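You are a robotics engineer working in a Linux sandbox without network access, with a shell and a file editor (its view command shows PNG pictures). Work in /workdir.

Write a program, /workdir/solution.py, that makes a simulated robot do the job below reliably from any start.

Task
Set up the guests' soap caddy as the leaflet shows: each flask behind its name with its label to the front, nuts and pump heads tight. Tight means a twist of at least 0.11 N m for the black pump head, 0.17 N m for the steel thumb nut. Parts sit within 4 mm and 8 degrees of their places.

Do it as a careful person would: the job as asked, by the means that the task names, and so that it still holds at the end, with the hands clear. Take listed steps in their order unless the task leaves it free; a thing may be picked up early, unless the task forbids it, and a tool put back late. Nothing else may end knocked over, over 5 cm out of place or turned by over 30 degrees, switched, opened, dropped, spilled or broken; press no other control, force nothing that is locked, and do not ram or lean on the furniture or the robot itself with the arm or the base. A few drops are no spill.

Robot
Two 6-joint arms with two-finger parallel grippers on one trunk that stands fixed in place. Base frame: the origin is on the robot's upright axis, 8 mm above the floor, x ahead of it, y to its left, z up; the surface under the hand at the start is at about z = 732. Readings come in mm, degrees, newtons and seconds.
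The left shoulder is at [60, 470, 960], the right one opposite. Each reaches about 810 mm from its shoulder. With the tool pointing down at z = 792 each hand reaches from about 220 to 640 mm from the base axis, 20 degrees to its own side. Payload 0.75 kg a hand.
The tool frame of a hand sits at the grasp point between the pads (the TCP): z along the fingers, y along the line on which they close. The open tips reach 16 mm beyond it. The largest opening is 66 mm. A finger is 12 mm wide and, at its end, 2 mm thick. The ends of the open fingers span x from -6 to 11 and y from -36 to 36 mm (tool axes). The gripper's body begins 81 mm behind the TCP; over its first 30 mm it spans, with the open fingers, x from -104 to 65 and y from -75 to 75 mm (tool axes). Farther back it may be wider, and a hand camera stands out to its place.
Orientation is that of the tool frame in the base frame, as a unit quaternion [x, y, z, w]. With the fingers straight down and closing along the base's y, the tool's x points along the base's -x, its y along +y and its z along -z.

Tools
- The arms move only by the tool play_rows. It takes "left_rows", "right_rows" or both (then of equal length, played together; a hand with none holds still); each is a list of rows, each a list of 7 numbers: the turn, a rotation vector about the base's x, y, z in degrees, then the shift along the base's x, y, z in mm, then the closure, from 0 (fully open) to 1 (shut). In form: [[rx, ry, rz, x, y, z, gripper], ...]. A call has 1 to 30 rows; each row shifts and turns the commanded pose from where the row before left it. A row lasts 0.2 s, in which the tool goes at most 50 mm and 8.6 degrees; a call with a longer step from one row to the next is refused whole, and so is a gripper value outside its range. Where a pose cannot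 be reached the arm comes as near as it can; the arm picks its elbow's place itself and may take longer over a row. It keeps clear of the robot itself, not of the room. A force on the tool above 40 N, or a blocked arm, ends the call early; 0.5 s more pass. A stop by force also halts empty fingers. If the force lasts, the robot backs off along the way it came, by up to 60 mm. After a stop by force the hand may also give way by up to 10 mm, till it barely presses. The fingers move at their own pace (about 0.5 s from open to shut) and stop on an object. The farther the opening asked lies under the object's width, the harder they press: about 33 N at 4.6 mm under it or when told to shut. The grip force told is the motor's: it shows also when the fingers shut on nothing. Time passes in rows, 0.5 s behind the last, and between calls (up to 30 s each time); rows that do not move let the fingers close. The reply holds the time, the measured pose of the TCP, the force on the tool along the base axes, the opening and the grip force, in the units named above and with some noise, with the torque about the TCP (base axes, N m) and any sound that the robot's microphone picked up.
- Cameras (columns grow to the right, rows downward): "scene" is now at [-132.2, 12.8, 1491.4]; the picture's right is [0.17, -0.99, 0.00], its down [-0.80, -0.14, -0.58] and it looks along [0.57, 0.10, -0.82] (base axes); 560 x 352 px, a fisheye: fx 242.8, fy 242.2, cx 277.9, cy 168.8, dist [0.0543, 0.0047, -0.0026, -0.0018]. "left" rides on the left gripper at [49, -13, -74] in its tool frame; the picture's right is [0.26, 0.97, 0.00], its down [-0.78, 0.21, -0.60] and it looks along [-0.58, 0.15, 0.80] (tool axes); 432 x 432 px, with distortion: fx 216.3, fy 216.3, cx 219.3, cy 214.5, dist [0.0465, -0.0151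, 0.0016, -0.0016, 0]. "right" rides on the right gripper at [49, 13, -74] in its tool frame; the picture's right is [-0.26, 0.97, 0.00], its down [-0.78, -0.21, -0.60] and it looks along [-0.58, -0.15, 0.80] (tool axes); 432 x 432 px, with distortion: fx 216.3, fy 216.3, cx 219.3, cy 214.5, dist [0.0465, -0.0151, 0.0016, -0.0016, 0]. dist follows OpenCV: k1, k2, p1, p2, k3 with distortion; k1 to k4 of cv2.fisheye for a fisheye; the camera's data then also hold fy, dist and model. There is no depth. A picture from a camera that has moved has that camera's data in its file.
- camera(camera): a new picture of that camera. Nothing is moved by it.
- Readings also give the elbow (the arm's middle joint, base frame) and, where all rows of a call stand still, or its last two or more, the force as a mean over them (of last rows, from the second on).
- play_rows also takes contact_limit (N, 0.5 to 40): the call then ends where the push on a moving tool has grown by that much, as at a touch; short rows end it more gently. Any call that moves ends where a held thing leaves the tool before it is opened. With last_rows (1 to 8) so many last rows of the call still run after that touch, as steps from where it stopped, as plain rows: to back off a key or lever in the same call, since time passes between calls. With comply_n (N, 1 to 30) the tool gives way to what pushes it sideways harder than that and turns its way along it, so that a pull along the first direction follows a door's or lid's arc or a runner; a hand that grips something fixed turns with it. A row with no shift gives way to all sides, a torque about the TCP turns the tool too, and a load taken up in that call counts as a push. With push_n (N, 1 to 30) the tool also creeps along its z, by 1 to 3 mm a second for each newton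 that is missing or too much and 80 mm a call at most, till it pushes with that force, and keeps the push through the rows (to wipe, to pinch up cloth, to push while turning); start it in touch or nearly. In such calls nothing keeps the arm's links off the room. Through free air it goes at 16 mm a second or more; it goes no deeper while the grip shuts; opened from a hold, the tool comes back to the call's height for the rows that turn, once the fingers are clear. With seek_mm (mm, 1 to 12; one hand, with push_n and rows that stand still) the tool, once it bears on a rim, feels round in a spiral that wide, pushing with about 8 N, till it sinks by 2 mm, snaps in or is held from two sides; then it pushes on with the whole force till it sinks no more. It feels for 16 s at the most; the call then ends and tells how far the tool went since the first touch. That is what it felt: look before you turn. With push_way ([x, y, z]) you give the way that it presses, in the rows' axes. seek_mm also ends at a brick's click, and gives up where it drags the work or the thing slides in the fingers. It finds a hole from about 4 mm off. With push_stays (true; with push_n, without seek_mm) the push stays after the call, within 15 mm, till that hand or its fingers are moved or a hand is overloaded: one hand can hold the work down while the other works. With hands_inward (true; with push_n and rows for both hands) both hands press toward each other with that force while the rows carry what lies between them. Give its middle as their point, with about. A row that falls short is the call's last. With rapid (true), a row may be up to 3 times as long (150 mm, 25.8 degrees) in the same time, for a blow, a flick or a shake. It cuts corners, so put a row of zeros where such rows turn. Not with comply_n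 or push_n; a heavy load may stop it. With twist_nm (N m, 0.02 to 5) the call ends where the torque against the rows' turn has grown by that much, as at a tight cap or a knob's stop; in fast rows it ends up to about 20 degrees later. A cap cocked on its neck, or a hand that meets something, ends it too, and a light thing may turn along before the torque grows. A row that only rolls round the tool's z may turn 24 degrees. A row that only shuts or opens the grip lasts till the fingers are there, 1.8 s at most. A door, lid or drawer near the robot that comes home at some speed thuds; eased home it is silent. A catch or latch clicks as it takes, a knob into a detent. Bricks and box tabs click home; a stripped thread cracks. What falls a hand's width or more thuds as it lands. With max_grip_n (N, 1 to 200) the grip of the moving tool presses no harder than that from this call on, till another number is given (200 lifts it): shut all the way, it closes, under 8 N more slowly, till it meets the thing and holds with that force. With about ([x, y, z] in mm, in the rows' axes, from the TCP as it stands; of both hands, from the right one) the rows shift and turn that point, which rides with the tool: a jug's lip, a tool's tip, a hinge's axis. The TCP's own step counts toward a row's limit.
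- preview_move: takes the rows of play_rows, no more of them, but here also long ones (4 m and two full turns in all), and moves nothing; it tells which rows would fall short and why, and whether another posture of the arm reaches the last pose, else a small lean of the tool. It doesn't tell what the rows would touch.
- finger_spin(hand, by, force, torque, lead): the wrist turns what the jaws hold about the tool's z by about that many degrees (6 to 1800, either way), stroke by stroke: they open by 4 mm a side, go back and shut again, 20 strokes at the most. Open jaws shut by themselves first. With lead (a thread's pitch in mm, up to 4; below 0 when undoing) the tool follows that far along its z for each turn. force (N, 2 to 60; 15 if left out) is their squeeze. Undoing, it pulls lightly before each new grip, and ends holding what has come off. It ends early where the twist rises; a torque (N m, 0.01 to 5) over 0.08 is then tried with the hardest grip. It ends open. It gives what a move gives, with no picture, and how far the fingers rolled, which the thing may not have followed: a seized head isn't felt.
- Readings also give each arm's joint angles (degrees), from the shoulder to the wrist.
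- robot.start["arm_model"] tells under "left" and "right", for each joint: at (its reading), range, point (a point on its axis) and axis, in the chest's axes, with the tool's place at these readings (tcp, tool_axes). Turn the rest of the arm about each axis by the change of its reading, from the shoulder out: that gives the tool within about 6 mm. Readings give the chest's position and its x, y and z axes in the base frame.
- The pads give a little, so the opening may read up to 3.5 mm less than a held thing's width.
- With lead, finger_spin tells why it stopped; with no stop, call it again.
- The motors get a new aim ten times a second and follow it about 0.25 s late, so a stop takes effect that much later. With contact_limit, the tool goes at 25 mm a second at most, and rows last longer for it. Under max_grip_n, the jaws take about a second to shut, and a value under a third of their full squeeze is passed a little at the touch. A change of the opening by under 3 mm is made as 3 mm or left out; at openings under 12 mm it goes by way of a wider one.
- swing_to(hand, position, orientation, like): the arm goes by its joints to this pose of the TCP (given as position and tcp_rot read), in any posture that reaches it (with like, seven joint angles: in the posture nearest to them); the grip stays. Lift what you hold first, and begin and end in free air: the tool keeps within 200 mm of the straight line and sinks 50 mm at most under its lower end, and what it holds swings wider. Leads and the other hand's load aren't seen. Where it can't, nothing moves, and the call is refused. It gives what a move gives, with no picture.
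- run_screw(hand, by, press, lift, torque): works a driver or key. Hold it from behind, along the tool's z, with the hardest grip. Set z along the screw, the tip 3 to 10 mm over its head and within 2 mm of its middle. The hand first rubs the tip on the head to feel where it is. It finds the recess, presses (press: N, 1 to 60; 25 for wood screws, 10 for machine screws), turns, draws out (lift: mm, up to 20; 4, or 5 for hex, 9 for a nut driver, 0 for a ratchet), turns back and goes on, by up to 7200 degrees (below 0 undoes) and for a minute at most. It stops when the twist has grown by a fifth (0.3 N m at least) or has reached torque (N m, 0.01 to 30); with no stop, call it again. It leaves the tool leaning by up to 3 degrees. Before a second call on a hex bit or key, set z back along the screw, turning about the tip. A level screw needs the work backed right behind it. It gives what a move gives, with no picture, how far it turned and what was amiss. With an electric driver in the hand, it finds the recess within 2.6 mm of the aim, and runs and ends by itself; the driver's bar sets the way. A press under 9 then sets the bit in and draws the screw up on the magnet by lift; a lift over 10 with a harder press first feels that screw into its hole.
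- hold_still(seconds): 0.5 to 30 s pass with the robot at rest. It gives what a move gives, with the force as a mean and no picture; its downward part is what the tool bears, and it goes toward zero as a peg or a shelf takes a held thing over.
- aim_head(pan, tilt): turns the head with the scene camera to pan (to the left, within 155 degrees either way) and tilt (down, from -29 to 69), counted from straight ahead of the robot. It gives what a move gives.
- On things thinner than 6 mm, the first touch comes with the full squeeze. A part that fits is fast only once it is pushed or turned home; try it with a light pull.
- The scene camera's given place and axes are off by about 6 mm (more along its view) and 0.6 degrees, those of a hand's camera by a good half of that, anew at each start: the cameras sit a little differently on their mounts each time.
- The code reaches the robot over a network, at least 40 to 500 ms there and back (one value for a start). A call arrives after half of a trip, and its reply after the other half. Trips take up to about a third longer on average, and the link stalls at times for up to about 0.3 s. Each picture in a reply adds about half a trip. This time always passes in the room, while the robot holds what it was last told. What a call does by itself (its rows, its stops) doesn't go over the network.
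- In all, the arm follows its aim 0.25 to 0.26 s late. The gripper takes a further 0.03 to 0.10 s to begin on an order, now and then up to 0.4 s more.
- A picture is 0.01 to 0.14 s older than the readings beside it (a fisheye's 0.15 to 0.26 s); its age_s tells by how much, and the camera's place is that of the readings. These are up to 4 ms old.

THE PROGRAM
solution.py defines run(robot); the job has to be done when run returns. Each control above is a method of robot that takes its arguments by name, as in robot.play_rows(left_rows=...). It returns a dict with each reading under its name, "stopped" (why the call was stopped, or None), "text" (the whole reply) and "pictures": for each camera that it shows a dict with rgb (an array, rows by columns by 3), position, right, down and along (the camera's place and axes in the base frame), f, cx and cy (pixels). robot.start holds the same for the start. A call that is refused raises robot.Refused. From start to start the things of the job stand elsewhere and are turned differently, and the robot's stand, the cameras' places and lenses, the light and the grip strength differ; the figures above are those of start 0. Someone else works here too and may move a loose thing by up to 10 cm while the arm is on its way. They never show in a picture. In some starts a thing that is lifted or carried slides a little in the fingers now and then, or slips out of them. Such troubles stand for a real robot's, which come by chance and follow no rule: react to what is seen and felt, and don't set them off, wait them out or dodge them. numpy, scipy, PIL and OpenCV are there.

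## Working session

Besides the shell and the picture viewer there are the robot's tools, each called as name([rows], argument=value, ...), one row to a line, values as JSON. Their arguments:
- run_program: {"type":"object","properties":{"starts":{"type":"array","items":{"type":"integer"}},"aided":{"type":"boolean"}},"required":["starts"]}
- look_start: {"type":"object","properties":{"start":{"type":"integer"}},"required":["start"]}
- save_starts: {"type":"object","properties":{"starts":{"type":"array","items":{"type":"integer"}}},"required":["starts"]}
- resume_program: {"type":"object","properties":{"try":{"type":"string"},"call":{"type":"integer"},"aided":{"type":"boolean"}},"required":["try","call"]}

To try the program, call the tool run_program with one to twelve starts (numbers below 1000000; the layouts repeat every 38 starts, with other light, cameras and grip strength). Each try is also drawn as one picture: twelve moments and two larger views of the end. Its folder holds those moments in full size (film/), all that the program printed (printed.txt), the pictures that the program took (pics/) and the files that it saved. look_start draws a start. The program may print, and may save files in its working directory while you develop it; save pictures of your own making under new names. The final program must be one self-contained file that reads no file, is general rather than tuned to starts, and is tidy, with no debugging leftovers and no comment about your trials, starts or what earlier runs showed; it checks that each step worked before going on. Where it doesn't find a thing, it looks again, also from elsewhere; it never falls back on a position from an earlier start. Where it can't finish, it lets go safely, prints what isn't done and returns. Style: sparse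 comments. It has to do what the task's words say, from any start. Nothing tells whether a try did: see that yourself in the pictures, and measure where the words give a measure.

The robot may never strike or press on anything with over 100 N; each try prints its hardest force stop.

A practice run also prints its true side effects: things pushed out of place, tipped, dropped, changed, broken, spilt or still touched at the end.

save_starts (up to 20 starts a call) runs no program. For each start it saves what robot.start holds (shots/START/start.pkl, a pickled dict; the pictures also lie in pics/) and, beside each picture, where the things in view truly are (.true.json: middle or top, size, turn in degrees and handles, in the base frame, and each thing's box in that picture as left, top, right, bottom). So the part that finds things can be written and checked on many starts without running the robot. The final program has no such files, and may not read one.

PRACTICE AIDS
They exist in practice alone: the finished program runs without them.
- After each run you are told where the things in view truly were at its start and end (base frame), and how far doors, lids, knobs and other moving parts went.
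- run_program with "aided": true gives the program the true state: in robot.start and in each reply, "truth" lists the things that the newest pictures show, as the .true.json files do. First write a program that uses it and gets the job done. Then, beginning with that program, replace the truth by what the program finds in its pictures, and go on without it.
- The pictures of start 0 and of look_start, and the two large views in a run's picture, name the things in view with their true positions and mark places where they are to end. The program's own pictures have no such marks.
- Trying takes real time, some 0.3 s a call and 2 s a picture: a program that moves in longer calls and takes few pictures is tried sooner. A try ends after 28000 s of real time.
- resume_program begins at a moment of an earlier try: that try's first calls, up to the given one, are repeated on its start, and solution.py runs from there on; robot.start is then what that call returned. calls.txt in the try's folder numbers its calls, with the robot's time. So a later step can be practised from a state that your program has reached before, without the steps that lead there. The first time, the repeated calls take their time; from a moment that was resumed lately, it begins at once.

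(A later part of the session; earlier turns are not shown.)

```bash
cd /workdir; ls; wc -l src/*.py dev/*.py; cat src/10_geometry.py src/20_solids.py
```

```text
dev
pics
runs
shots
solution.py
src
src_old1
src_old2
src_old3
start0
   141 src/10_geometry.py
    98 src/20_solids.py
    97 src/25_parts.py
   190 src/30_pictures.py
   137 src/40_world.py
   118 src/45_room.py
   213 src/47_plans.py
   113 src/48_search.py
   247 src/50_arms.py
   151 src/60_finder.py
   205 src/70_skills.py
   170 src/80_job.py
    26 dev/ba0.py
    41 dev/core.py
   128 dev/core_old.py
     9 dev/ed.py
    19 dev/fr.py
    18 dev/g_all.py
    23 dev/g_caddy.py
    17 dev/g_caddy2.py
    63 dev/g_finger.py
    21 dev/g_lines.py
    13 dev/g_mount.py
     8 dev/g_nut.py
    24 dev/g_parts.py
    54 dev/harness.py
    27 dev/lay.py
   103 dev/lib0.py
    21 dev/mont.py
    40 dev/shapes.py
     9 dev/show.py
    14 dev/sv.py
    30 dev/sv2.py
    11 dev/t1.py
     9 dev/t2.py
    33 dev/t3.py
    17 dev/t4.py
    12 dev/t5.py
     7 dev/t6.py
    21 dev/t7.py
    25 dev/t8.py
    19 dev/t9.py
    28 dev/t_det.py
    27 dev/t_find.py
    16 dev/t_inn.py
    18 dev/t_lab.py
     8 dev/t_ly.py
    12 dev/t_p.py
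    25 dev/t_plan.py
    20 dev/t_pp.py
    26 dev/t_pp2.py
    16 dev/t_pv.py
    10 dev/t_pv2.py
     7 dev/t_rng.py
     9 dev/tab.py
    11 dev/variants.py
    40 dev/x_nut.py
    19 dev/zoom.py
  3034 total
"""Sets up the soap caddy: drip dish, flasks, lock plate, thumb nuts, pump heads.

Solid models of the parts are fitted to the edges in the pictures. One Kalman filter holds the
places of the parts and the errors of arms and cameras, and the hands are steered by it.
Lengths are in mm, angles in degrees, poses are 4 x 4 matrices.
"""
import copy
import functools
import itertools
from collections import namedtuple

import cv2
import numpy as np
from scipy.sparse.csgraph import dijkstra
from scipy.spatial import ConvexHull, cKDTree
from scipy.spatial.transform import Rotation

HANDS = ("left", "right")
RAD = np.pi / 180
BLOCKED = 1e3
norm = np.linalg.norm


# ---------------------------------------------------------------- poses and kinematics

def vec(*numbers):
    return np.array(numbers, float)


UP = vec(0, 0, 1)
DOWNWARD = np.diag([-1.0, 1.0, -1.0, 1.0])


def unit(v):
    return v / (norm(v, axis=-1, keepdims=True) + 1e-12)


def wrap(angle, period=360):
    return (angle + period / 2) % period - period / 2


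def shift(*xyz):
    pose = np.eye(4)
    pose[:3, 3] = np.ravel(xyz)
    return pose


def turn(*rotvec):
    pose = np.eye(4)
    pose[:3, :3] = cv2.Rodrigues(np.ravel(rotvec) * RAD)[0]
    return pose


def spin(angle):
    return turn(0, 0, angle)


def inverse(pose):
    result = np.eye(4)
    result[:3, :3] = pose[:3, :3].T
    result[:3, 3] = -pose[:3, 3] @ pose[:3, :3]
    return result


def apply(pose, points):
    return np.asarray(points) @ pose[:3, :3].T + pose[:3, 3]


def rotvec_of(pose):
    return Rotation.from_matrix(pose[:3, :3]).as_rotvec(degrees=True)


def heading(v):
    return np.arctan2(v[1], v[0]) / RAD


def yaw_of(pose):
    return heading(pose[:3, 0])


def tilt_of(pose):
    return np.arccos(np.clip(pose[2, 2], -1, 1)) / RAD


def nudged(pose, step):
    """The pose turned about its own origin by step[:3] and shifted by step[3:], in outer axes."""
    result = turn(step[:3]) @ pose
    result[:3, 3] = pose[:3, 3] + step[3:]
    return result


def step_between(start, end):
    return np.r_[rotvec_of(end[:3, :3] @ start[:3, :3].T), end[:3, 3] - start[:3, 3]]


def raised(pose, height):
    return shift(0, 0, height) @ pose


def twists(origin, axes=np.eye(3)):
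    """Base-frame twists of turns about the axes through the origin and of shifts along them."""
    result = np.zeros((6, 6))
    result[:3, :3] = axes * RAD
    result[3:, :3] = np.cross(origin, axes.T).T * RAD
    result[3:, 3:] = axes
    return result


SHOULDER = {"left": vec(60, 470, 960), "right": vec(60, -470, 960)}
SIDE = {"left": 1, "right": -1}
UPPER_ARM, FOREARM, HAND_LENGTH, ELBOW_BEND = 305.9, 300.0, 199.7, 11.3
JOINT_LOW, JOINT_HIGH = vec(-150, -95, 32, -165, 15, -167), vec(150, 67, 165, 165, 121, 167)


def joints_for(hand, pose):
    """The six joint angles (signs as on the right arm) for a tool pose, or the nearest to it."""
    wrist = pose[:3, 3] - pose[:3, 2] * HAND_LENGTH - SHOULDER[hand]
    span = min(max(norm(wrist), 60), UPPER_ARM + FOREARM - 0.1)
    slope = np.arctan2(norm(wrist[:2]), wrist[2]) / RAD
    upper = slope - np.arccos((UPPER_ARM ** 2 + span ** 2 - FOREARM ** 2) / (2 * UPPER_ARM * span)) / RAD
    fore = slope + np.arccos((FOREARM ** 2 + span ** 2 - UPPER_ARM ** 2) / (2 * FOREARM * span)) / RAD
    m = (spin(heading(wrist)) @ turn(0, fore, 0))[:3, :3].T @ pose[:3, :3]
    return vec(heading(wrist), upper - ELBOW_BEND, fore - upper + ELBOW_BEND,
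               heading(m[:, 2]), tilt_of(m), heading((-m[2, 0], m[2, 1])))


def arm_frames(hand, q):
    """Frames of the six joints, then the tool's."""
    waist = shift(SHOULDER[hand]) @ spin(q[0])
    upper = waist @ turn(0, q[1] + ELBOW_BEND, 0)
    elbow = upper @ shift(0, 0, UPPER_ARM) @ turn(0, q[2] - ELBOW_BEND, 0)
    fore = elbow @ shift(0, 0, FOREARM) @ spin(q[3])
    wrist = fore @ turn(0, q[4], 0)
    roll = wrist @ spin(q[5])
    return waist, upper, elbow, fore, wrist, roll, roll @ shift(0, 0, HAND_LENGTH)


def joint_twists(frames):
    axes = np.array([frame[:3, k] for frame, k in zip(frames, (2, 1, 1, 2, 1, 2))])
    points = np.array([frame[:3, 3] for frame in frames[:6]])
    return np.hstack([axes, np.cross(points, axes)]).T * RAD
# ---------------------------------------------------------------- solid models

# Brightness range against the table's, then blueness and greenness.
FINISH = {
    "table": (0.6, 1.1, 0, 0),
    "black": (0.0, 0.15, 0, 0),
    "black top": (0.16, 0.5, 0, 0),
    "steel": (0.3, 2.0, -0.2, 0),
    "silver": (0.3, 2.0, -0.2, 0),
    "knurl": (0.2, 0.59, -0.1, 0),
    "post": (0.2, 0.59, 0, 0),
    "grey": (0.55, 1.6, -0.2, 0),
    "label": (0.7, 1.6, -0.3, 0),
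    "paper": (1.11, 2.0, -0.2, 0),
    "teal": (0.1, 0.58, 0.5, 0.35),
    "pink": (0.3, 1.0, -0.5, -0.25),
    "orange": (0.3, 1.0, -1.0, 0),
}
FINISHES = list(FINISH)
TONES = np.array(list(FINISH.values()))
# Weights of brightness, blueness and greenness, and a bias.
TINTS = {"black": (-4, 0, 0, 2.2), "bare": (1.5, 15, 0, 0.1),
         "teal": (0, 0, 12.5, -0.75), "pink": (0, 6, -25, -0.25), "orange": (0, -5, 7.5, -1.6)}


class Solid:
    """A convex body, less some convex holes that open to its outside."""

    def __init__(self, points, finish="black", holes=(), drawn=True, top=None):
        self.points, self.holes, self.drawn = np.asarray(points, float), holes, drawn
        self.finish, self.top = FINISHES.index(finish), FINISHES.index(top or finish)
        hull = ConvexHull(self.points)
        self.planes = np.unique(hull.equations.round(5), axis=0)
        self.middle = (self.points.min(0) + self.points.max(0)) / 2
        self.radius = norm(self.points - self.middle, axis=1).max()
        face, corner = np.nonzero(hull.neighbors > np.arange(len(hull.neighbors))[:, None])
        sides = hull.equations[np.c_[face, hull.neighbors[face, corner]]]
        ends = np.c_[hull.simplices[face, (corner + 1) % 3], hull.simplices[face, (corner + 2) % 3]]
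        bend = np.sum(sides[:, 0, :3] * sides[:, 1, :3], axis=1)
        real = bend < 0.9999
        self.sides, self.ends, self.sharp = sides[real], self.points[ends[real]], bend[real] < 0.6

    def edges(self, eye):
        facing = self.sides[..., :3] @ eye + self.sides[..., 3] > 0
        seen = (facing[:, 0] != facing[:, 1]) | (self.sharp & facing[:, 0])
        return np.concatenate([self.ends[seen]] + [hole.ends[hole.sharp] for hole in self.holes])

    def passage(self, eye, rays):
        """Where rays enter and leave, and through which faces."""
        slope = rays @ self.planes[:, :3].T
        reach = -(self.planes[:, :3] @ eye + self.planes[:, 3]) / (slope + 1e-12)
        entries, exits = np.where(slope < 0, reach, 0), np.where(slope >= 0, reach, np.inf)
        return entries.max(1), exits.min(1), entries.argmax(1), exits.argmin(1)

    def hit(self, eye, rays):
        """Distance along each ray, and the surface's normal there."""
        near, far, face, _ = self.passage(eye, rays)
        normal = self.planes[face, :3]
        for hole in self.holes:
            start, end, _, wall = hole.passage(eye, rays)
            through = (start < near + 0.02) & (end > near)
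            near[through], normal[through] = end[through], -hole.planes[wall[through], :3]
        return np.where(near < far - 0.02, near, np.inf), normal


def box(x, y, z):
    """Corner points; x and y are ranges or half widths."""
    return np.array(list(itertools.product(*[(-k, k) if np.isscalar(k) else k for k in (x, y, z)])), float)


def lathe(profile, x=0.0, y=0.0, sides=20):
    """Points of a body of revolution from (radius, height) pairs."""
    angles = np.arange(sides) * 2 * np.pi / sides
    grow = 2 / (1 + np.cos(np.pi / sides))
    return np.array([(x + grow * r * np.cos(a), y + grow * r * np.sin(a), z) for r, z in profile for a in angles])


def rounded(half_x, half_y, profile):
    """Points of a rectangle that is widened by (radius, height) pairs."""
    return np.array([(sx * (half_x + r * np.cos(a)), sy * (half_y + r * np.sin(a)), z)
                     for r, z in profile for a in np.linspace(0, np.pi / 2, 4) for sx in (-1, 1) for sy in (-1, 1)])


def cast(bodies, eye, rays):
    """For rays from the eye into (solids, pose) bodies: distance, finish and number of the body hit."""
    depth, finish, owner = np.full(len(rays), np.inf), np.zeros(len(rays), int), np.full(len(rays), -1)
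    for number, (solids, pose) in enumerate(bodies):
        local_eye, local_rays = apply(inverse(pose), eye), rays @ pose[:3, :3]
        for solid in solids:
            offset = solid.middle - local_eye
            close = np.nonzero((local_rays @ offset) ** 2 > offset @ offset - solid.radius ** 2)[0]
            if len(close):
                reach, normal = solid.hit(local_eye, local_rays[close])
                nearer = reach < depth[close]
                close = close[nearer]
                depth[close], owner[close] = reach[nearer], number
                finish[close] = np.where(normal[nearer] @ pose[2, :3] > 0.8, solid.top, solid.finish)
    return depth, finish, owner
```

```bash
cd /workdir; cat src/25_parts.py src/40_world.py
```

```text
# ---------------------------------------------------------------- the parts
# In each part's own frame x runs along its length, -y is its front and z is up.

COLOURS = ("teal", "pink", "orange")
FLASKS = tuple(colour + " flask" for colour in COLOURS)
NUTS = ("first nut", "second nut")
PUMPS = ("first pump", "second pump", "third pump")
SLOTS, POSTS, ROW = (-62, 0, 62), (-112, 112), 25.25
BASE, FLOOR, RIM_TOP, POCKET_TOP, POST_TOP, STUD_TOP = 8, 10, 15.5, 44.3, 131, 146
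FLASK_TOP, PLATE_TOP, NUT_TOP, REST_TOP, STAND_TOP = 142, 6, 16, 14, 114

# start: height at which it takes; angle: from there to its seat; snug, firm: twists in N m.
Thread = namedtuple("Thread", "start pitch angle snug firm")
THREADS = {"nut": Thread(143, 1, 2160, 0.12, 0.22), "pump": Thread(134, 3, 720, 0.15, 0.2)}

# The leaflet's steps; within a step the order is free. yaws: the ways in which a part may face.
Task = namedtuple("Task", "title parts holder local yaws")
STEPS = [[Task("drip dish", ["dish"], "caddy", shift(0, -31.1, FLOOR), (0, 180))],
         [Task(flask, [flask], "caddy", shift(x, ROW, FLOOR), (0,)) for flask, x in zip(FLASKS, SLOTS)],
         [Task("lock plate", ["plate"], "caddy", shift(0, ROW, POST_TOP), (0, 180))],
         [Task(side + " thumb nut", NUTS, "caddy", shift(x, ROW, THREADS["nut"].start), range(0, 360, 30))
          for side, x in zip(HANDS, POSTS)],
         [Task("pump head on the " + flask, PUMPS, flask, shift(0, 0, THREADS["pump"].start), (2,)) for flask in FLASKS]]


def caddy_solids():
    def walls(outer, inner, height):
        return Solid(box(*outer, (1, height)), holes=[Solid(box(*inner, (1, height)))], top="black top")

    solids = [Solid(box(126, 55, (0, BASE))), walls((89.5, (-54, -8)), (86.5, (-51, -11.3)), RIM_TOP)]
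    for x, colour in zip(SLOTS, COLOURS):
        solids.append(walls(*[((x - k, x + k), (ROW - k, ROW + k)) for k in (26.6, 24.6)], POCKET_TOP))
        solids.append(Solid(box((x - 23.5, x + 23.5), (ROW - 26.8, ROW - 26.6), (36, 43.3)), colour, drawn=False))
    for x in POSTS:
        solids.append(Solid(lathe([(6.1, 1), (6.1, POST_TOP - 0.7)], x, ROW), "post", top="silver"))
        solids.append(Solid(lathe([(2.6, POST_TOP - 3), (2.6, STUD_TOP)], x, ROW, 12), "post", top="silver"))
    return solids


def flask_solids(colour):
    body = np.r_[rounded(16, 16, [(4.5, 0), (6.5, 3), (6.5, 111), (5.2, 115)]), rounded(8, 8, [(5, 121.5)])]
    return [Solid(body, colour),
            Solid(lathe([(11.9, 119), (11.9, FLASK_TOP - 0.3)]), colour),
            Solid(lathe([(9, FLASK_TOP - 3), (9, FLASK_TOP - 0.1)])),
            Solid(box(17.6, (-22.7, -20), (44, 100)), "label")]


def pump_solids():
    ring = lathe([(2.8, 0)], sides=8)[:, [0, 2, 1]]
    knee = ring + [0, -23.3, 42.3]
    return [Solid(lathe([(15.9, 0), (15.9, 14.2), (5, 24)])),
            Solid(lathe([(3.6, 22), (3.6, 39)], sides=10)),
            Solid(lathe([(10.4, 37.3), (10.4, 46.2), (8.9, 47.7)])),
            Solid(np.r_[ring + [0, -5, 42.8], knee]),
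            Solid(np.r_[knee, apply(turn(45, 0, 0), 0.85 * ring) + [0, -28.2, 38.6]]),
            Solid(lathe([(2.1, -98), (2.1, 0)], sides=8), "grey")]


def finger_solids():
    """The finger on the tool's +y side when the jaws are shut."""
    knuckle = box((-22.2, 20.3), (6, 24.8), (-39.8,))
    bulge = [(16.8 + 10.3 * np.cos(a), y, -49 + 10.3 * np.sin(a))
             for a in np.linspace(-np.pi / 2, np.pi / 4, 6) for y in (7.8, 26.2)]
    return [Solid(np.r_[box((-1, 8.6), (0.4, 0.6), (16.3,)), knuckle]),
            Solid(np.r_[knuckle, box((-27.8,), (7.8, 26.3), (-56.6,)), bulge], drawn=False),
            Solid(box((-17.9, 18.8), (7.8, 26.3), (-71.7, -56.6)), drawn=False)]


SHAPES = {
    "caddy": caddy_solids(),
    "dish": [Solid(rounded(80, 13, [(5, 0), (5, 13.5)]), "table", top="steel")],
    "plate": [Solid(box(124, 21.1, (0, PLATE_TOP)), "table", top="silver", holes=[
        Solid(lathe([(r, 0), (r, PLATE_TOP)], x)) for r, places in ((13.5, SLOTS), (3.7, POSTS)) for x in places])],
    "rest": [Solid(box((x - 5, x + 5), 26, (0, REST_TOP - 0.5)), "table") for x in (-90, 90)],
    "stand": [Solid(box(95, 40, (0, 5)), "grey"), Solid(box(89, 15.3, (106, STAND_TOP)), "grey"),
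              Solid(box((-89, -84), 15, (1, 108)), "grey"), Solid(box((84, 89), 15, (1, 108)), "grey")],
    "leaflet": [Solid(np.r_[box(210, (-96.5, -93), (3,)), box(210, (57, 60), (265,))], "paper"),
                Solid(np.r_[box(200, (-90, 96.5), (0,)), box(200, (55,), (250,))], "grey", drawn=False)],
    **{flask: flask_solids(colour) for flask, colour in zip(FLASKS, COLOURS)},
    **dict.fromkeys(NUTS, [Solid(lathe([(11.5, 6), (11.5, NUT_TOP - 1), (10.85, NUT_TOP)]), "knurl", top="silver"),
                           Solid(lathe([(7.3, 0), (7.3, 6.5)]), "knurl")]),
    **dict.fromkeys(PUMPS, pump_solids()),
}
LYING = {"pump": [shift(0, 0, 18) @ turn(0, 99, 0) @ spin(roll) for roll in (20, 160)],
         "flask": [shift(0, 0, 22.5) @ turn(0, 90, 0) @ spin(roll) for roll in range(0, 360, 90)]}
FINGERS = {side: [Solid(s.points * [1, side, 1], drawn=s.drawn) for s in finger_solids()] for side in (-1, 1)}
HAND = [Solid(box(22, 75, (-108, -79))), Solid(box((-38, 24), 27, (-230, -81))), Solid(box((-106, -35), 23, (-135, -100))),
        Solid(np.r_[box((20, 65), 28, (-111, -81)), box((42, 56), 22, (-72,))])]
LINK = [Solid(box(35, 35, (-30, 330)))]
PLATFORM = [Solid(box((-200, 175), 610, (770, 834)))]
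CAMERA_MOUNT = {"left": shift(48.3, -12.55, -74.45) @ turn(-31.2, -23.98, 72.4),
                "right": shift(49.5, 13.3, -73.35) @ turn(-25.72, -33.3, 100.8)}
FULL_OPENING = 66


def finger_bodies(tool, opening):
    return [(solids, tool @ shift(0, side * opening / 2, 0)) for side, solids in FINGERS.items()]
# ---------------------------------------------------------------- where everything is

FREE = 1e3
ARM_DOUBT = vec(1, 0.8, 0.8, 3, 1.3, 1.5, 0.5, 0.5, 0.5, 4, 4, 4)
HAND_DOUBT = vec(0.25, 0.25, 0.2, 0.8, 0.8, 0.8)


class World:
    """A Kalman filter over a tree of frames. Each frame has six errors: turns and shifts in its own axes."""

    def __init__(self):
        names = ["table", "scene camera", *SHAPES]
        names += [hand + piece for hand in HANDS for piece in (" joints", " shoulder", "", " camera")]
        self.slot = {name: slice(6 * k, 6 * k + 6) for k, name in enumerate(names)}
        self.covariance = np.zeros((6 * len(names),) * 2)
        self.local, self.parent = {}, {}
        self.offsets = {hand: np.zeros(6) for hand in HANDS}
        self.reading, self.bent, self.labels, self.table_edge = {}, {}, {}, None
        self.place("table", shift(0, 0, 735), (0.03, 0.03, 0.01, 0.01, 0.01, 12))
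        for hand in HANDS:
            self.place(hand + " shoulder", shift(SHOULDER[hand]), ARM_DOUBT[6:])
            self.place(hand + " joints", np.eye(4), ARM_DOUBT[:6], hand + " shoulder")
            self.place(hand, np.eye(4), HAND_DOUBT, hand + " joints")
            self.place(hand + " camera", CAMERA_MOUNT[hand], (0.4, 0.4, 0.4, 2.5, 2.5, 4.5), hand)

    def place(self, name, local, doubt, parent=None):
        slot = self.slot[name]
        self.local[name], self.parent[name] = local, parent
        self.covariance[slot], self.covariance[:, slot] = 0, 0
        self.covariance[slot, slot] = np.diag(np.square(doubt))

    def forget(self, name):
        for child in self.children(name):
            self.forget(child)
        for record in (self.local, self.parent, self.labels):
            record.pop(name, None)

    def state(self):
        return copy.deepcopy(vars(self))

    def restore(self, state):
        vars(self).update(copy.deepcopy(state))

    def things(self):
        return [name for name in SHAPES if name in self.local]

    def children(self, name):
        return [thing for thing in self.things() if self.parent[thing] == name]

    def pose(self, name, seen_from=None):
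        pose = self.pose(self.parent[name]) @ self.local[name] if name else np.eye(4)
        return inverse(self.pose(seen_from)) @ pose if seen_from else pose

    def gain(self, name):
        """The frame's twist for each error."""
        if name is None:
            return np.zeros((6, len(self.covariance)))
        gain, pose = self.gain(self.parent[name]), self.pose(name)
        gain[:, self.slot[name]] = self.bent[name] if name in self.bent else twists(pose[:3, 3], pose[:3, :3])
        return gain

    def relative_gain(self, name, other, frame):
        return np.linalg.solve(twists(frame[:3, 3], frame[:3, :3]), self.gain(name) - self.gain(other))

    def doubt(self, name, other, frame):
        gain = self.relative_gain(name, other, frame)
        return gain @ self.covariance @ gain.T

    def attach(self, name, parent):
        change = np.eye(len(self.covariance))
        change[self.slot[name]] = self.relative_gain(name, parent, self.pose(name))
        self.covariance = change @ self.covariance @ change.T
        self.local[name], self.parent[name] = self.pose(name, parent), parent

    def note_label(self, flask, signs):
        """Adds up the signs of a label on a flask's four faces, and makes the likeliest face its front."""
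        signs = self.labels.get(flask, vec(0.01, 0, 0, 0)) + signs
        face, change, slot = signs.argmax(), np.eye(len(self.covariance)), self.slot[flask]
        change[slot, slot] = np.kron(np.eye(2), spin(-90 * face)[:3, :3])
        self.covariance = change @ self.covariance @ change.T
        self.local[flask], self.labels[flask] = self.local[flask] @ spin(90 * face), np.roll(signs, -face)

    def loosen(self, name, doubt, frame=None):
        """Allows for an unseen move of the thing, measured in the given frame."""
        own = self.pose(name)
        frame = own if frame is None else frame
        spread = np.linalg.solve(twists(own[:3, 3], own[:3, :3]), twists(frame[:3, 3], frame[:3, :3])) * doubt
        self.covariance[self.slot[name], self.slot[name]] += spread @ spread.T

    def correct(self, gain, information, evidence):
        """Takes in a measurement of gain @ errors, in information form."""
        cross = self.covariance @ gain.T
        weight = cross @ np.linalg.inv(np.eye(len(gain)) + information @ gain @ cross)
        self.covariance -= weight @ information @ cross.T
        self.covariance = (self.covariance + self.covariance.T) / 2
        errors = weight @ evidence
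        for name in self.local:
            step = errors[self.slot[name]]
            self.local[name] = self.local[name] @ shift(step[3:]) @ turn(step[:3])
        for hand in HANDS:
            self.offsets[hand] += errors[self.slot[hand + " joints"]]
            self.read(hand, self.reading[hand])

    def pin(self, name, other, local, doubt):
        """Takes in that the thing has this pose in the other's frame, with these doubts along the pose's axes."""
        step = step_between(inverse(local) @ self.pose(name, other), np.eye(4))
        frame = self.pose(other) @ local @ shift(-step[3:])
        information = np.diag(1 / np.square(doubt))
        self.correct(self.relative_gain(name, other, frame), information, information @ step)

    def read(self, hand, reading):
        """Takes in a new reading; the part of the hand's error that no offset explains changes with the way gone."""
        way = step_between(self.reading.get(hand, reading), reading)
        kept, slot = np.exp(-norm(way[:3]) / 90 - norm(way[3:]) / 300), self.slot[hand]
        self.covariance[slot] *= kept
        self.covariance[:, slot] *= kept
        self.covariance[slot, slot] += np.diag(HAND_DOUBT ** 2) * (1 - kept ** 2)
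        self.local[hand] = nudged(np.eye(4), kept * step_between(np.eye(4), self.local[hand]))
        joints = joints_for(hand, reading)
        frames = arm_frames(hand, joints + self.offsets[hand])
        self.local[hand + " joints"] = shift(-SHOULDER[hand]) @ frames[-1] @ inverse(arm_frames(hand, joints)[-1]) @ reading
        self.reading[hand], self.bent[hand + " joints"] = reading, joint_twists(frames)

    def joints_at(self, hand, tool):
        """What the joints read when the tool truly has this pose."""
        plain = shift(SHOULDER[hand]) @ inverse(self.local[hand + " shoulder"]) @ tool @ inverse(self.local[hand])
        return joints_for(hand, plain) - self.offsets[hand]

    def tool_at(self, hand, joints):
        plain = arm_frames(hand, joints + self.offsets[hand])[-1]
        return self.local[hand + " shoulder"] @ shift(-SHOULDER[hand]) @ plain @ self.local[hand]

    def strain(self, hand, tool):
        """A cost that grows near the joints' limits."""
        joints = self.joints_at(hand, tool)
        margin = np.minimum(joints - JOINT_LOW, JOINT_HIGH - joints)
        return BLOCKED if margin.min() < 0 else np.sum(np.maximum(1 - margin / vec(5, 6, 16, 10, 10, 6), 0) ** 2)
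```

```bash
cd /workdir; cat src/30_pictures.py src/45_room.py
```

```text
# ---------------------------------------------------------------- pictures and their edges

def sample(image, pixels):
    flat = np.asarray(pixels, np.float32).reshape(-1, 2)
    padded = np.resize(flat, (len(flat) // 1024 + 1, 1024, 2))
    values = cv2.remap(image, padded, None, cv2.INTER_LINEAR, borderMode=cv2.BORDER_CONSTANT)
    return values.reshape((-1,) + image.shape[2:])[:len(flat)].reshape(np.shape(pixels)[:-1] + image.shape[2:])


class Picture:
    def __init__(self, camera, reply):
        data = reply["pictures"][camera]
        self.camera, self.reply, self.rgb = camera, reply, np.asarray(data["rgb"])[..., :3].astype(np.float32)
        self.given_pose = shift(data["position"])
        axes = np.array([data["right"], data["down"], data["along"]]).T
        self.given_pose[:3, :3] = Rotation.from_matrix(axes).as_matrix()
        self.pose = self.given_pose
        self.focal, self.centre = vec(data["f"], data.get("fy", data["f"])), vec(data["cx"], data["cy"])
        self.fisheye, self.lens = data.get("model") == "fisheye", np.array(data.get("dist", np.zeros(5)), float)
        red, green, blue = np.moveaxis(self.rgb / self.table_colour().astype(np.float32), 2, 0)
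        light = (red + green + blue) / 3
        hues = cv2.GaussianBlur(np.dstack([blue - red, green - (red + blue) / 2, light + 0.3]), (0, 0), 0.9)
        self.tone = np.dstack([cv2.GaussianBlur(light, (0, 0), 0.6), hues[..., :2] / hues[..., 2:]])
        self.slopes = [cv2.Scharr(self.tone, cv2.CV_32F, *order) / 32 for order in ((1, 0), (0, 1))]
        self.grain = 0.004 + 2 * float(np.median(np.abs(self.slopes[0][..., 0])))
        self.free = np.zeros(self.rgb.shape[:2], np.float32)
        self.free[3:-3, 3:-3] = 1

    def table_colour(self):
        """The table is the bluest of the large, light and even areas."""
        small = cv2.resize(self.rgb, None, fx=0.25, fy=0.25, interpolation=cv2.INTER_AREA)
        light = small.mean(2)
        even = cv2.morphologyEx(light, cv2.MORPH_GRADIENT, np.ones((3, 3))) < 0.15 * light
        colours = small[even & (light > 45) & (small[..., 0] > 0.5 * small[..., 1]) & (small.max(2) < 252)]
        if len(colours) < 20:
            return vec(130, 145, 155)
        blueness = colours[:, 2] / colours[:, 0]
        return np.median(colours[blueness >= 0.92 * np.percentile(blueness, 95)], axis=0)

    def to_pixels(self, local):
        if self.fisheye:
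            off = norm(local[..., :2], axis=-1) + 1e-9
            angle = np.arctan2(off, local[..., 2])
            bent = local[..., :2] * (angle * np.polyval(np.r_[self.lens[::-1], 1], angle ** 2) / off)[..., None]
        else:
            flat = np.clip(local[..., :2] / np.maximum(local[..., 2:], 1.0), -1.35, 1.35)
            x, y = flat[..., 0], flat[..., 1]
            k1, k2, p1, p2, k3 = self.lens
            r2 = x * x + y * y
            gain = 1 + r2 * (k1 + r2 * (k2 + r2 * k3)) + 2 * (p1 * y + p2 * x)
            bent = np.stack([x * gain + p2 * r2, y * gain + p1 * r2], axis=-1)
        return bent * self.focal + self.centre

    def project(self, points):
        return self.to_pixels(apply(inverse(self.pose), points))

    def rays(self, pixels):
        flat = ((np.asarray(pixels, float) - self.centre) / self.focal).reshape(-1, 1, 2)
        undo = cv2.fisheye.undistortPoints if self.fisheye else cv2.undistortPoints
        flat = undo(flat, np.eye(3), self.lens).reshape(-1, 2)
        return unit(np.c_[flat, np.ones(len(flat))]) @ self.pose[:3, :3].T

    def shows(self, points):
        ahead = unit(points - self.pose[:3, 3]) @ self.pose[:3, 2] > 0.4
        return ahead & (sample(self.free, self.project(points)) > 0.99)

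    def tint(self, finish):
        """From 0 to 1, how much each pixel looks like a finish."""
        return np.clip(self.tone @ np.float32(TINTS[finish][:3]) + TINTS[finish][3], 0, 1)

    def cover(self, bodies, rim):
        hidden = np.zeros(self.free.shape, np.uint8)
        for solids, pose in bodies:
            for solid in solids:
                local = apply(inverse(self.pose) @ pose, solid.points)
                pixels = local[:, :2] / np.maximum(local[:, 2:], 1) * self.focal * 1.015 + self.centre
                cv2.fillConvexPoly(hidden, cv2.convexHull(pixels.round().astype(np.int32)), 1)
        self.free *= 1 - cv2.dilate(hidden, np.ones((2 * rim + 1,) * 2))


class Outline:
    """Points on the edges that the first of the bodies should show in a picture."""

    def __init__(self, picture, bodies, count=1):
        eye, pixel = picture.pose[:3, 3], 1 / picture.focal[0]
        ends = np.concatenate([apply(pose, solid.edges(apply(inverse(pose), eye)))
                               for solids, pose in bodies[:count] for solid in solids if solid.drawn])
        lengths = norm(unit(ends[:, 0] - eye) - unit(ends[:, 1] - eye), axis=1) / pixel
        self.spacing = np.clip(lengths.sum() / 700, 1.5, 5)
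        marks = np.arange(self.spacing / 2, lengths.sum() - 1e-6, self.spacing)
        edge = np.searchsorted(np.cumsum(lengths), marks)
        ways = ends[edge, 0] - ends[edge, 1]
        points = ends[edge, 1] + ways * ((np.cumsum(lengths)[edge] - marks) / lengths[edge])[:, None]
        keep = picture.shows(points)
        points, ways = points[keep], ways[keep]
        rays = unit(points - eye)
        across = unit(np.cross(rays, ways))
        probes = np.concatenate([unit(rays + k * pixel * across) for k in (0, -1, 1)])
        depth, finish, _ = (k.reshape(3, -1) for k in cast(bodies, eye, probes))
        keep = (depth[0] > norm(points - eye, axis=1) - 1.5) & (finish[1] != finish[2])
        before, after = TONES[finish[1, keep]], TONES[finish[2, keep]]
        brighter = (after[:, 0] > before[:, 1]) * 1.0 - (before[:, 0] > after[:, 1])
        self.contrast = np.c_[brighter, 1.5 * unit(after[:, 2:] - before[:, 2:])].astype(np.float32)
        self.shiny = np.isin(finish[1:, keep], [FINISHES.index("silver"), FINISHES.index("post")]).any(0)
        self.picture, self.points = picture, points[keep]
        self.pixels = picture.project(self.points)
        self.motion = np.stack([picture.project(self.points + 0.01 * k) - self.pixels for k in np.eye(3)], axis=2) * 100
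        along = unit(np.einsum("nij,nj->ni", self.motion, ways[keep]))
        self.normals = np.c_[-along[:, 1], along[:, 0]].astype(np.float32)
        pull = np.einsum("ni,nij->nj", self.normals, self.motion)
        self.by_twist = np.c_[np.cross(self.points, pull), pull]

    def response(self, offsets, chosen=slice(None)):
        """How well the picture shows each point's edge at its pixel + offsets[..., point, :]."""
        dx, dy = (sample(slope, self.pixels[chosen] + offsets) for slope in self.picture.slopes)
        nx, ny, contrast = self.normals[chosen, :1], self.normals[chosen, 1:], self.contrast[chosen]
        across, along = dx * nx + dy * ny, dy * nx - dx * ny
        strength, askew = (np.einsum("...nc,nc->...n", k, contrast) for k in (across, along))
        strength = np.maximum(strength, 0)
        either_way = np.clip(np.abs(across[..., 0]) - np.abs(along[..., 0]), 0, 1.5 * strength + self.shiny[chosen])
        return strength + either_way * (contrast[:, 0] == 0), np.abs(askew)

    def candidates(self, reach):
        """Offsets along the normals of up to four edges near each point, and their credibility."""
        steps = np.arange(-reach - 0.5, reach + 0.6, 0.5)
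        strength, askew = (k.T for k in self.response(steps[:, None, None] * self.normals))
        left, middle, right = strength[:, :-2], strength[:, 1:-1], strength[:, 2:]
        clear = np.maximum(middle - askew[:, 1:-1] - self.picture.grain, 0) * ((middle >= left) & (middle > right))
        offsets = steps[1:-1] + np.clip(0.25 * (right - left) / np.maximum(2 * middle - left - right, 1e-9), -0.3, 0.3)
        credit = clear / (clear + self.picture.grain + 0.15 * clear.max(1, keepdims=True))
        best = np.argsort(-credit, axis=1)[:, :4]
        return np.take_along_axis(offsets, best, 1), np.take_along_axis(credit, best, 1)

    def search(self, spread):
        """The best match among the twists spread @ z, where z is standard normal."""
        chosen, rng = slice(None, None, len(self.points) // 130 + 1), np.random.default_rng(0)
        levers = np.cross(np.eye(3), self.points[chosen, None]).transpose(0, 2, 1)
        moves = np.concatenate([self.motion[chosen] @ levers, self.motion[chosen]], axis=2) @ spread
        _, sizes, ways = np.linalg.svd(moves.reshape(-1, 6) / np.sqrt(len(moves)), full_matrices=False)
        if sizes[0] < 1.3:
            return np.zeros(6)
        ways, sizes = ways[sizes > 0.6], sizes[sizes > 0.6]
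        cell = 1.5 if sizes[0] > 8 else 1.0
        half = int(min(3 * sizes[0] + 3, 60) / cell)
        grid = np.stack(np.mgrid[-half:half + 1, -half:half + 1], axis=-1) * cell
        strength, askew = self.response(grid[:, :, None], chosen)
        clear = np.maximum(strength - 1.5 * askew - self.picture.grain, 0)
        table = (clear / (clear + 0.03)).astype(np.float32)
        moves = (moves @ ways.T / cell).astype(np.float32)
        tries = np.r_[np.zeros((1, len(sizes))), rng.normal(size=(int(min(60 * sizes[0] ** 2, 6000)), len(sizes))) * 1.2]
        for slack, kept in ((3, 60), (1, 30), (0, 15), (0, 1)):
            slack = min(slack, int(sizes[0] / 3))
            loose = cv2.dilate(table, np.ones((2 * slack + 1,) * 2)).reshape(table.shape)
            i, j = (np.clip(np.rint(tries @ moves[:, k].T).astype(int) + half, 0, 2 * half) for k in (0, 1))
            score = loose[i, j, np.arange(len(moves))].mean(1) - 0.004 * np.sum(tries ** 2, axis=1)
            best = tries[np.argsort(-score)[:kept]]
            jitter = np.minimum((slack + 0.7) * cell / sizes, 1) / np.sqrt(len(sizes)) * 1.3
            tries = np.r_[best, np.repeat(best, 30, axis=0) + rng.normal(size=(30 * len(best), len(sizes))) * jitter]
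        return best[0] @ ways


class Match:
    """Fits the first bodies to a picture's edges by a move of the frame, whose covariance is doubt."""

    def __init__(self, picture, bodies, frame, doubt, count=1):
        self.score, self.length, self.pose, self.surprise = 0.0, 0.0, frame, 0.0
        root, axes = np.linalg.cholesky(doubt + 1e-6 * np.eye(6)), twists(frame[:3, 3], frame[:3, :3])
        outline = Outline(picture, bodies, count)
        if len(outline.points) < 8:
            return
        z = outline.search(axes @ root)
        for reach, widths in ((4, (1.8, 1.5, 1.2, 1.0)), (2, (0.9, 0.8, 0.7, 0.7))):
            moved = frame @ nudged(np.eye(4), root @ z) @ inverse(frame)
            outline = Outline(picture, [(s, moved @ pose) for s, pose in bodies[:count]] + bodies[count:], count)
            if len(outline.points) < 8:
                return
            offsets, credit = outline.candidates(reach)
            slopes = outline.by_twist @ twists((moved @ frame)[:3, 3], frame[:3, :3])
            offsets = offsets + (slopes @ root @ z)[:, None]
            for width in widths:
                shares = credit * np.exp(-0.5 * ((offsets - (slopes @ root @ z)[:, None]) / width) ** 2)
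                total = shares.sum(1)
                self.agreement = total / (total + 0.15)
                # Neighbouring points err alike, so a whole outline counts as a few dozen measurements.
                weights = self.agreement / (0.6 * width) ** 2 * min(outline.spacing / 8, 30 / len(total))
                self.information = slopes.T @ (slopes * weights[:, None])
                self.evidence = slopes.T @ (weights * (shares * offsets).sum(1) / (total + 1e-9))
                z = np.linalg.solve(np.eye(6) + root.T @ self.information @ root, root.T @ self.evidence)
        self.outline, self.pose, self.surprise = outline, frame @ nudged(np.eye(4), root @ z), norm(z)
        self.score, self.length = self.agreement.mean(), len(outline.points) * outline.spacing
# ---------------------------------------------------------------- room to move

def surface_points(solids, spacing=5):
    rng, points = np.random.default_rng(0), []
    for solid in solids:
        hull = ConvexHull(solid.points)
        found = [np.linspace(a, b, int(norm(a - b) / 2) + 2) for a, b in solid.ends]
        for corners in solid.points[hull.simplices]:
            area = norm(np.cross(corners[1] - corners[0], corners[2] - corners[0])) / 2
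            found.append(rng.dirichlet((1, 1, 1), int(area / spacing ** 2)) @ corners)
        found = np.concatenate(found)
        for hole in solid.holes:
            found = found[(found @ hole.planes[:, :3].T + hole.planes[:, 3]).max(1) > 0.01]
        points.append(found[np.unique(np.round(found / spacing), axis=0, return_index=True)[1]])
    return np.concatenate(points)


class Bulk:
    """Convex pieces in the tool's frame, each with the distance that it should keep from things."""

    def __init__(self, opening, load=None):
        pieces = [(solid.points, 15) for solid in HAND]
        for side in (-1, 1):
            tip, joint = box((-2, 9), (0, 2), (16,)), box((-6.5, 11.5), (1.5, 6.5), (3,))
            knuckle = box((-22, 21), (6, 25), (-40,))
            for points, want in ((np.r_[tip, joint], 2), (np.r_[joint, knuckle], 6),
                                 (np.r_[knuckle, box(27.5, (7, 26.5), (-79, -50))], 10)):
                pieces.append(((points + [0, opening / 2, 0]) * [1, side, 1], want))
        if load is not None:
            pieces.append((load, 12))
        planes = [np.unique(ConvexHull(points).equations.round(4), axis=0) for points, _ in pieces]
        self.planes = np.array([np.resize(k, (max(map(len, planes)), 4)) for k in planes], np.float32)
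        self.corners = np.array([np.resize(points, (12, 3)) for points, _ in pieces])
        self.want = vec(*[want for _, want in pieces])


def hand_points(tool, opening):
    fingers = [(FINGER_POINTS + [0, opening / 2, 0]) * [1, side, 1] for side in (-1, 1)]
    return apply(tool, np.concatenate([HAND_POINTS, *fingers]))


def arm_points(hand, tool, opening):
    frames = arm_frames(hand, joints_for(hand, tool))
    return np.r_[hand_points(tool, opening), apply(frames[2], FOREARM_POINTS)]


POINTS = {name: surface_points(solids) for name, solids in SHAPES.items()}
CORNERS = {name: box(*zip(points.min(0), points.max(0))) for name, points in POINTS.items()}
HAND_POINTS, FINGER_POINTS = surface_points(HAND, 12), surface_points(FINGERS[1])
FOREARM_POINTS = surface_points([Solid(box(60, 60, (-40, FOREARM)))], 20)
PLATFORM_POINTS = surface_points([Solid(box((130, 175), 610, (770, 834)))], 8)


class Room:
    """What a hand has to keep clear of."""

    def __init__(self, world, without=(), more=()):
        clouds = [apply(world.pose(name), POINTS[name]) for name in world.things() if name not in without]
        points = np.concatenate([PLATFORM_POINTS, *clouds, *more])
        self.points = points[np.argsort(points[:, 2])].astype(np.float32)
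        self.heights, self.floor = self.points[:, 2].copy(), world.pose("table")[2, 3]

    def gaps(self, bulk, tool):
        corners = apply(tool, bulk.corners)
        gaps = corners[..., 2].min(1) - self.floor
        near = self.points[np.searchsorted(self.heights, np.float32(self.floor + gaps.min() - 40)):]
        low, high = corners.min((0, 1)) - 40, corners.max((0, 1)) + 40
        near = near[(near[:, 1] > low[1]) & (near[:, 1] < high[1]) & (near[:, 0] > low[0]) & (near[:, 0] < high[0])]
        planes = (bulk.planes @ inverse(tool)).astype(np.float32)
        return np.minimum(gaps, (planes[..., :3] @ near.T + planes[..., 3:]).max(1).min(1, initial=40))

    def crowding(self, bulk, tool, extra=0):
        gaps = self.gaps(bulk, tool)
        return BLOCKED if gaps.min() < 0 else np.sum(np.maximum(1 - gaps / (bulk.want + extra), 0) ** 2) * 3


def within_reach(hand, tool):
    """The tool pose, drawn toward the shoulder if it is too far."""
    wrist = tool[:3, 3] - tool[:3, 2] * HAND_LENGTH - SHOULDER[hand]
    excess = norm(wrist[:2]) - np.sqrt(max(584 ** 2 - wrist[2] ** 2, 1))
    return shift(*(-max(excess, 0) * unit(wrist[:2])), 0) @ tool


def route(world, room, bulk, hand, goal):
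    """Joint angles along a clear way to a tool pose, by a lazily checked road map; None if there is none."""
    rng, scale, start = np.random.default_rng(0), vec(9, 9, 6, 3.5, 3.5, 1.6), world.pose(hand)
    nodes = [world.joints_at(hand, start), world.joints_at(hand, goal)]
    vias = [raised(end, height) for end in (start, goal) for height in (30, 70, 120, 180, 250)]
    vias += [end @ shift(0, 0, -back) for end in (start, goal) for back in (40, 100)]
    for share in np.clip(rng.uniform(-0.3, 1.3, 50), 0, 1):
        between = world.tool_at(hand, nodes[0] + share * (nodes[1] - nodes[0]))
        vias.append(shift(rng.uniform((-130, -80, 0), (50, 80, 240))) @ between)
    vias = [within_reach(hand, via) for via in vias]
    nodes = np.array(nodes + [world.joints_at(hand, via) for via in vias if world.strain(hand, via) < BLOCKED])
    lengths = norm((nodes[:, None] - nodes) * scale, axis=2)
    tight = np.array([0, 0] + [room.crowding(bulk, world.tool_at(hand, q), 18) for q in nodes[2:]])
    costs, checked = lengths + 40 + 30 * (tight[:, None] + tight), {}

    def between(i, j, stride):
        return np.linspace(nodes[i], nodes[j], int(lengths[i, j] / stride) + 2)[1:]

    for _ in range(600):
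        before, path = dijkstra(costs, indices=0, return_predecessors=True)[1], [1]
        while path[0] != 0:
            path.insert(0, before[path[0]])
        edges = list(zip(path, path[1:]))
        fresh = [edge for edge in edges if frozenset(edge) not in checked]
        if not fresh:
            clear = all(checked[frozenset(edge)] < BLOCKED for edge in edges)
            return np.concatenate([between(*edge, 45) for edge in edges]) if clear else None
        (i, j), total = fresh[0], 0
        for q in rng.permutation(between(i, j, 22)[:-1]):
            total += room.crowding(bulk, world.tool_at(hand, q), 18)
            if total >= BLOCKED:
                break
        checked[frozenset((i, j))] = total
        costs[i, j] = costs[j, i] = costs[i, j] + 60 * total
    return None
```

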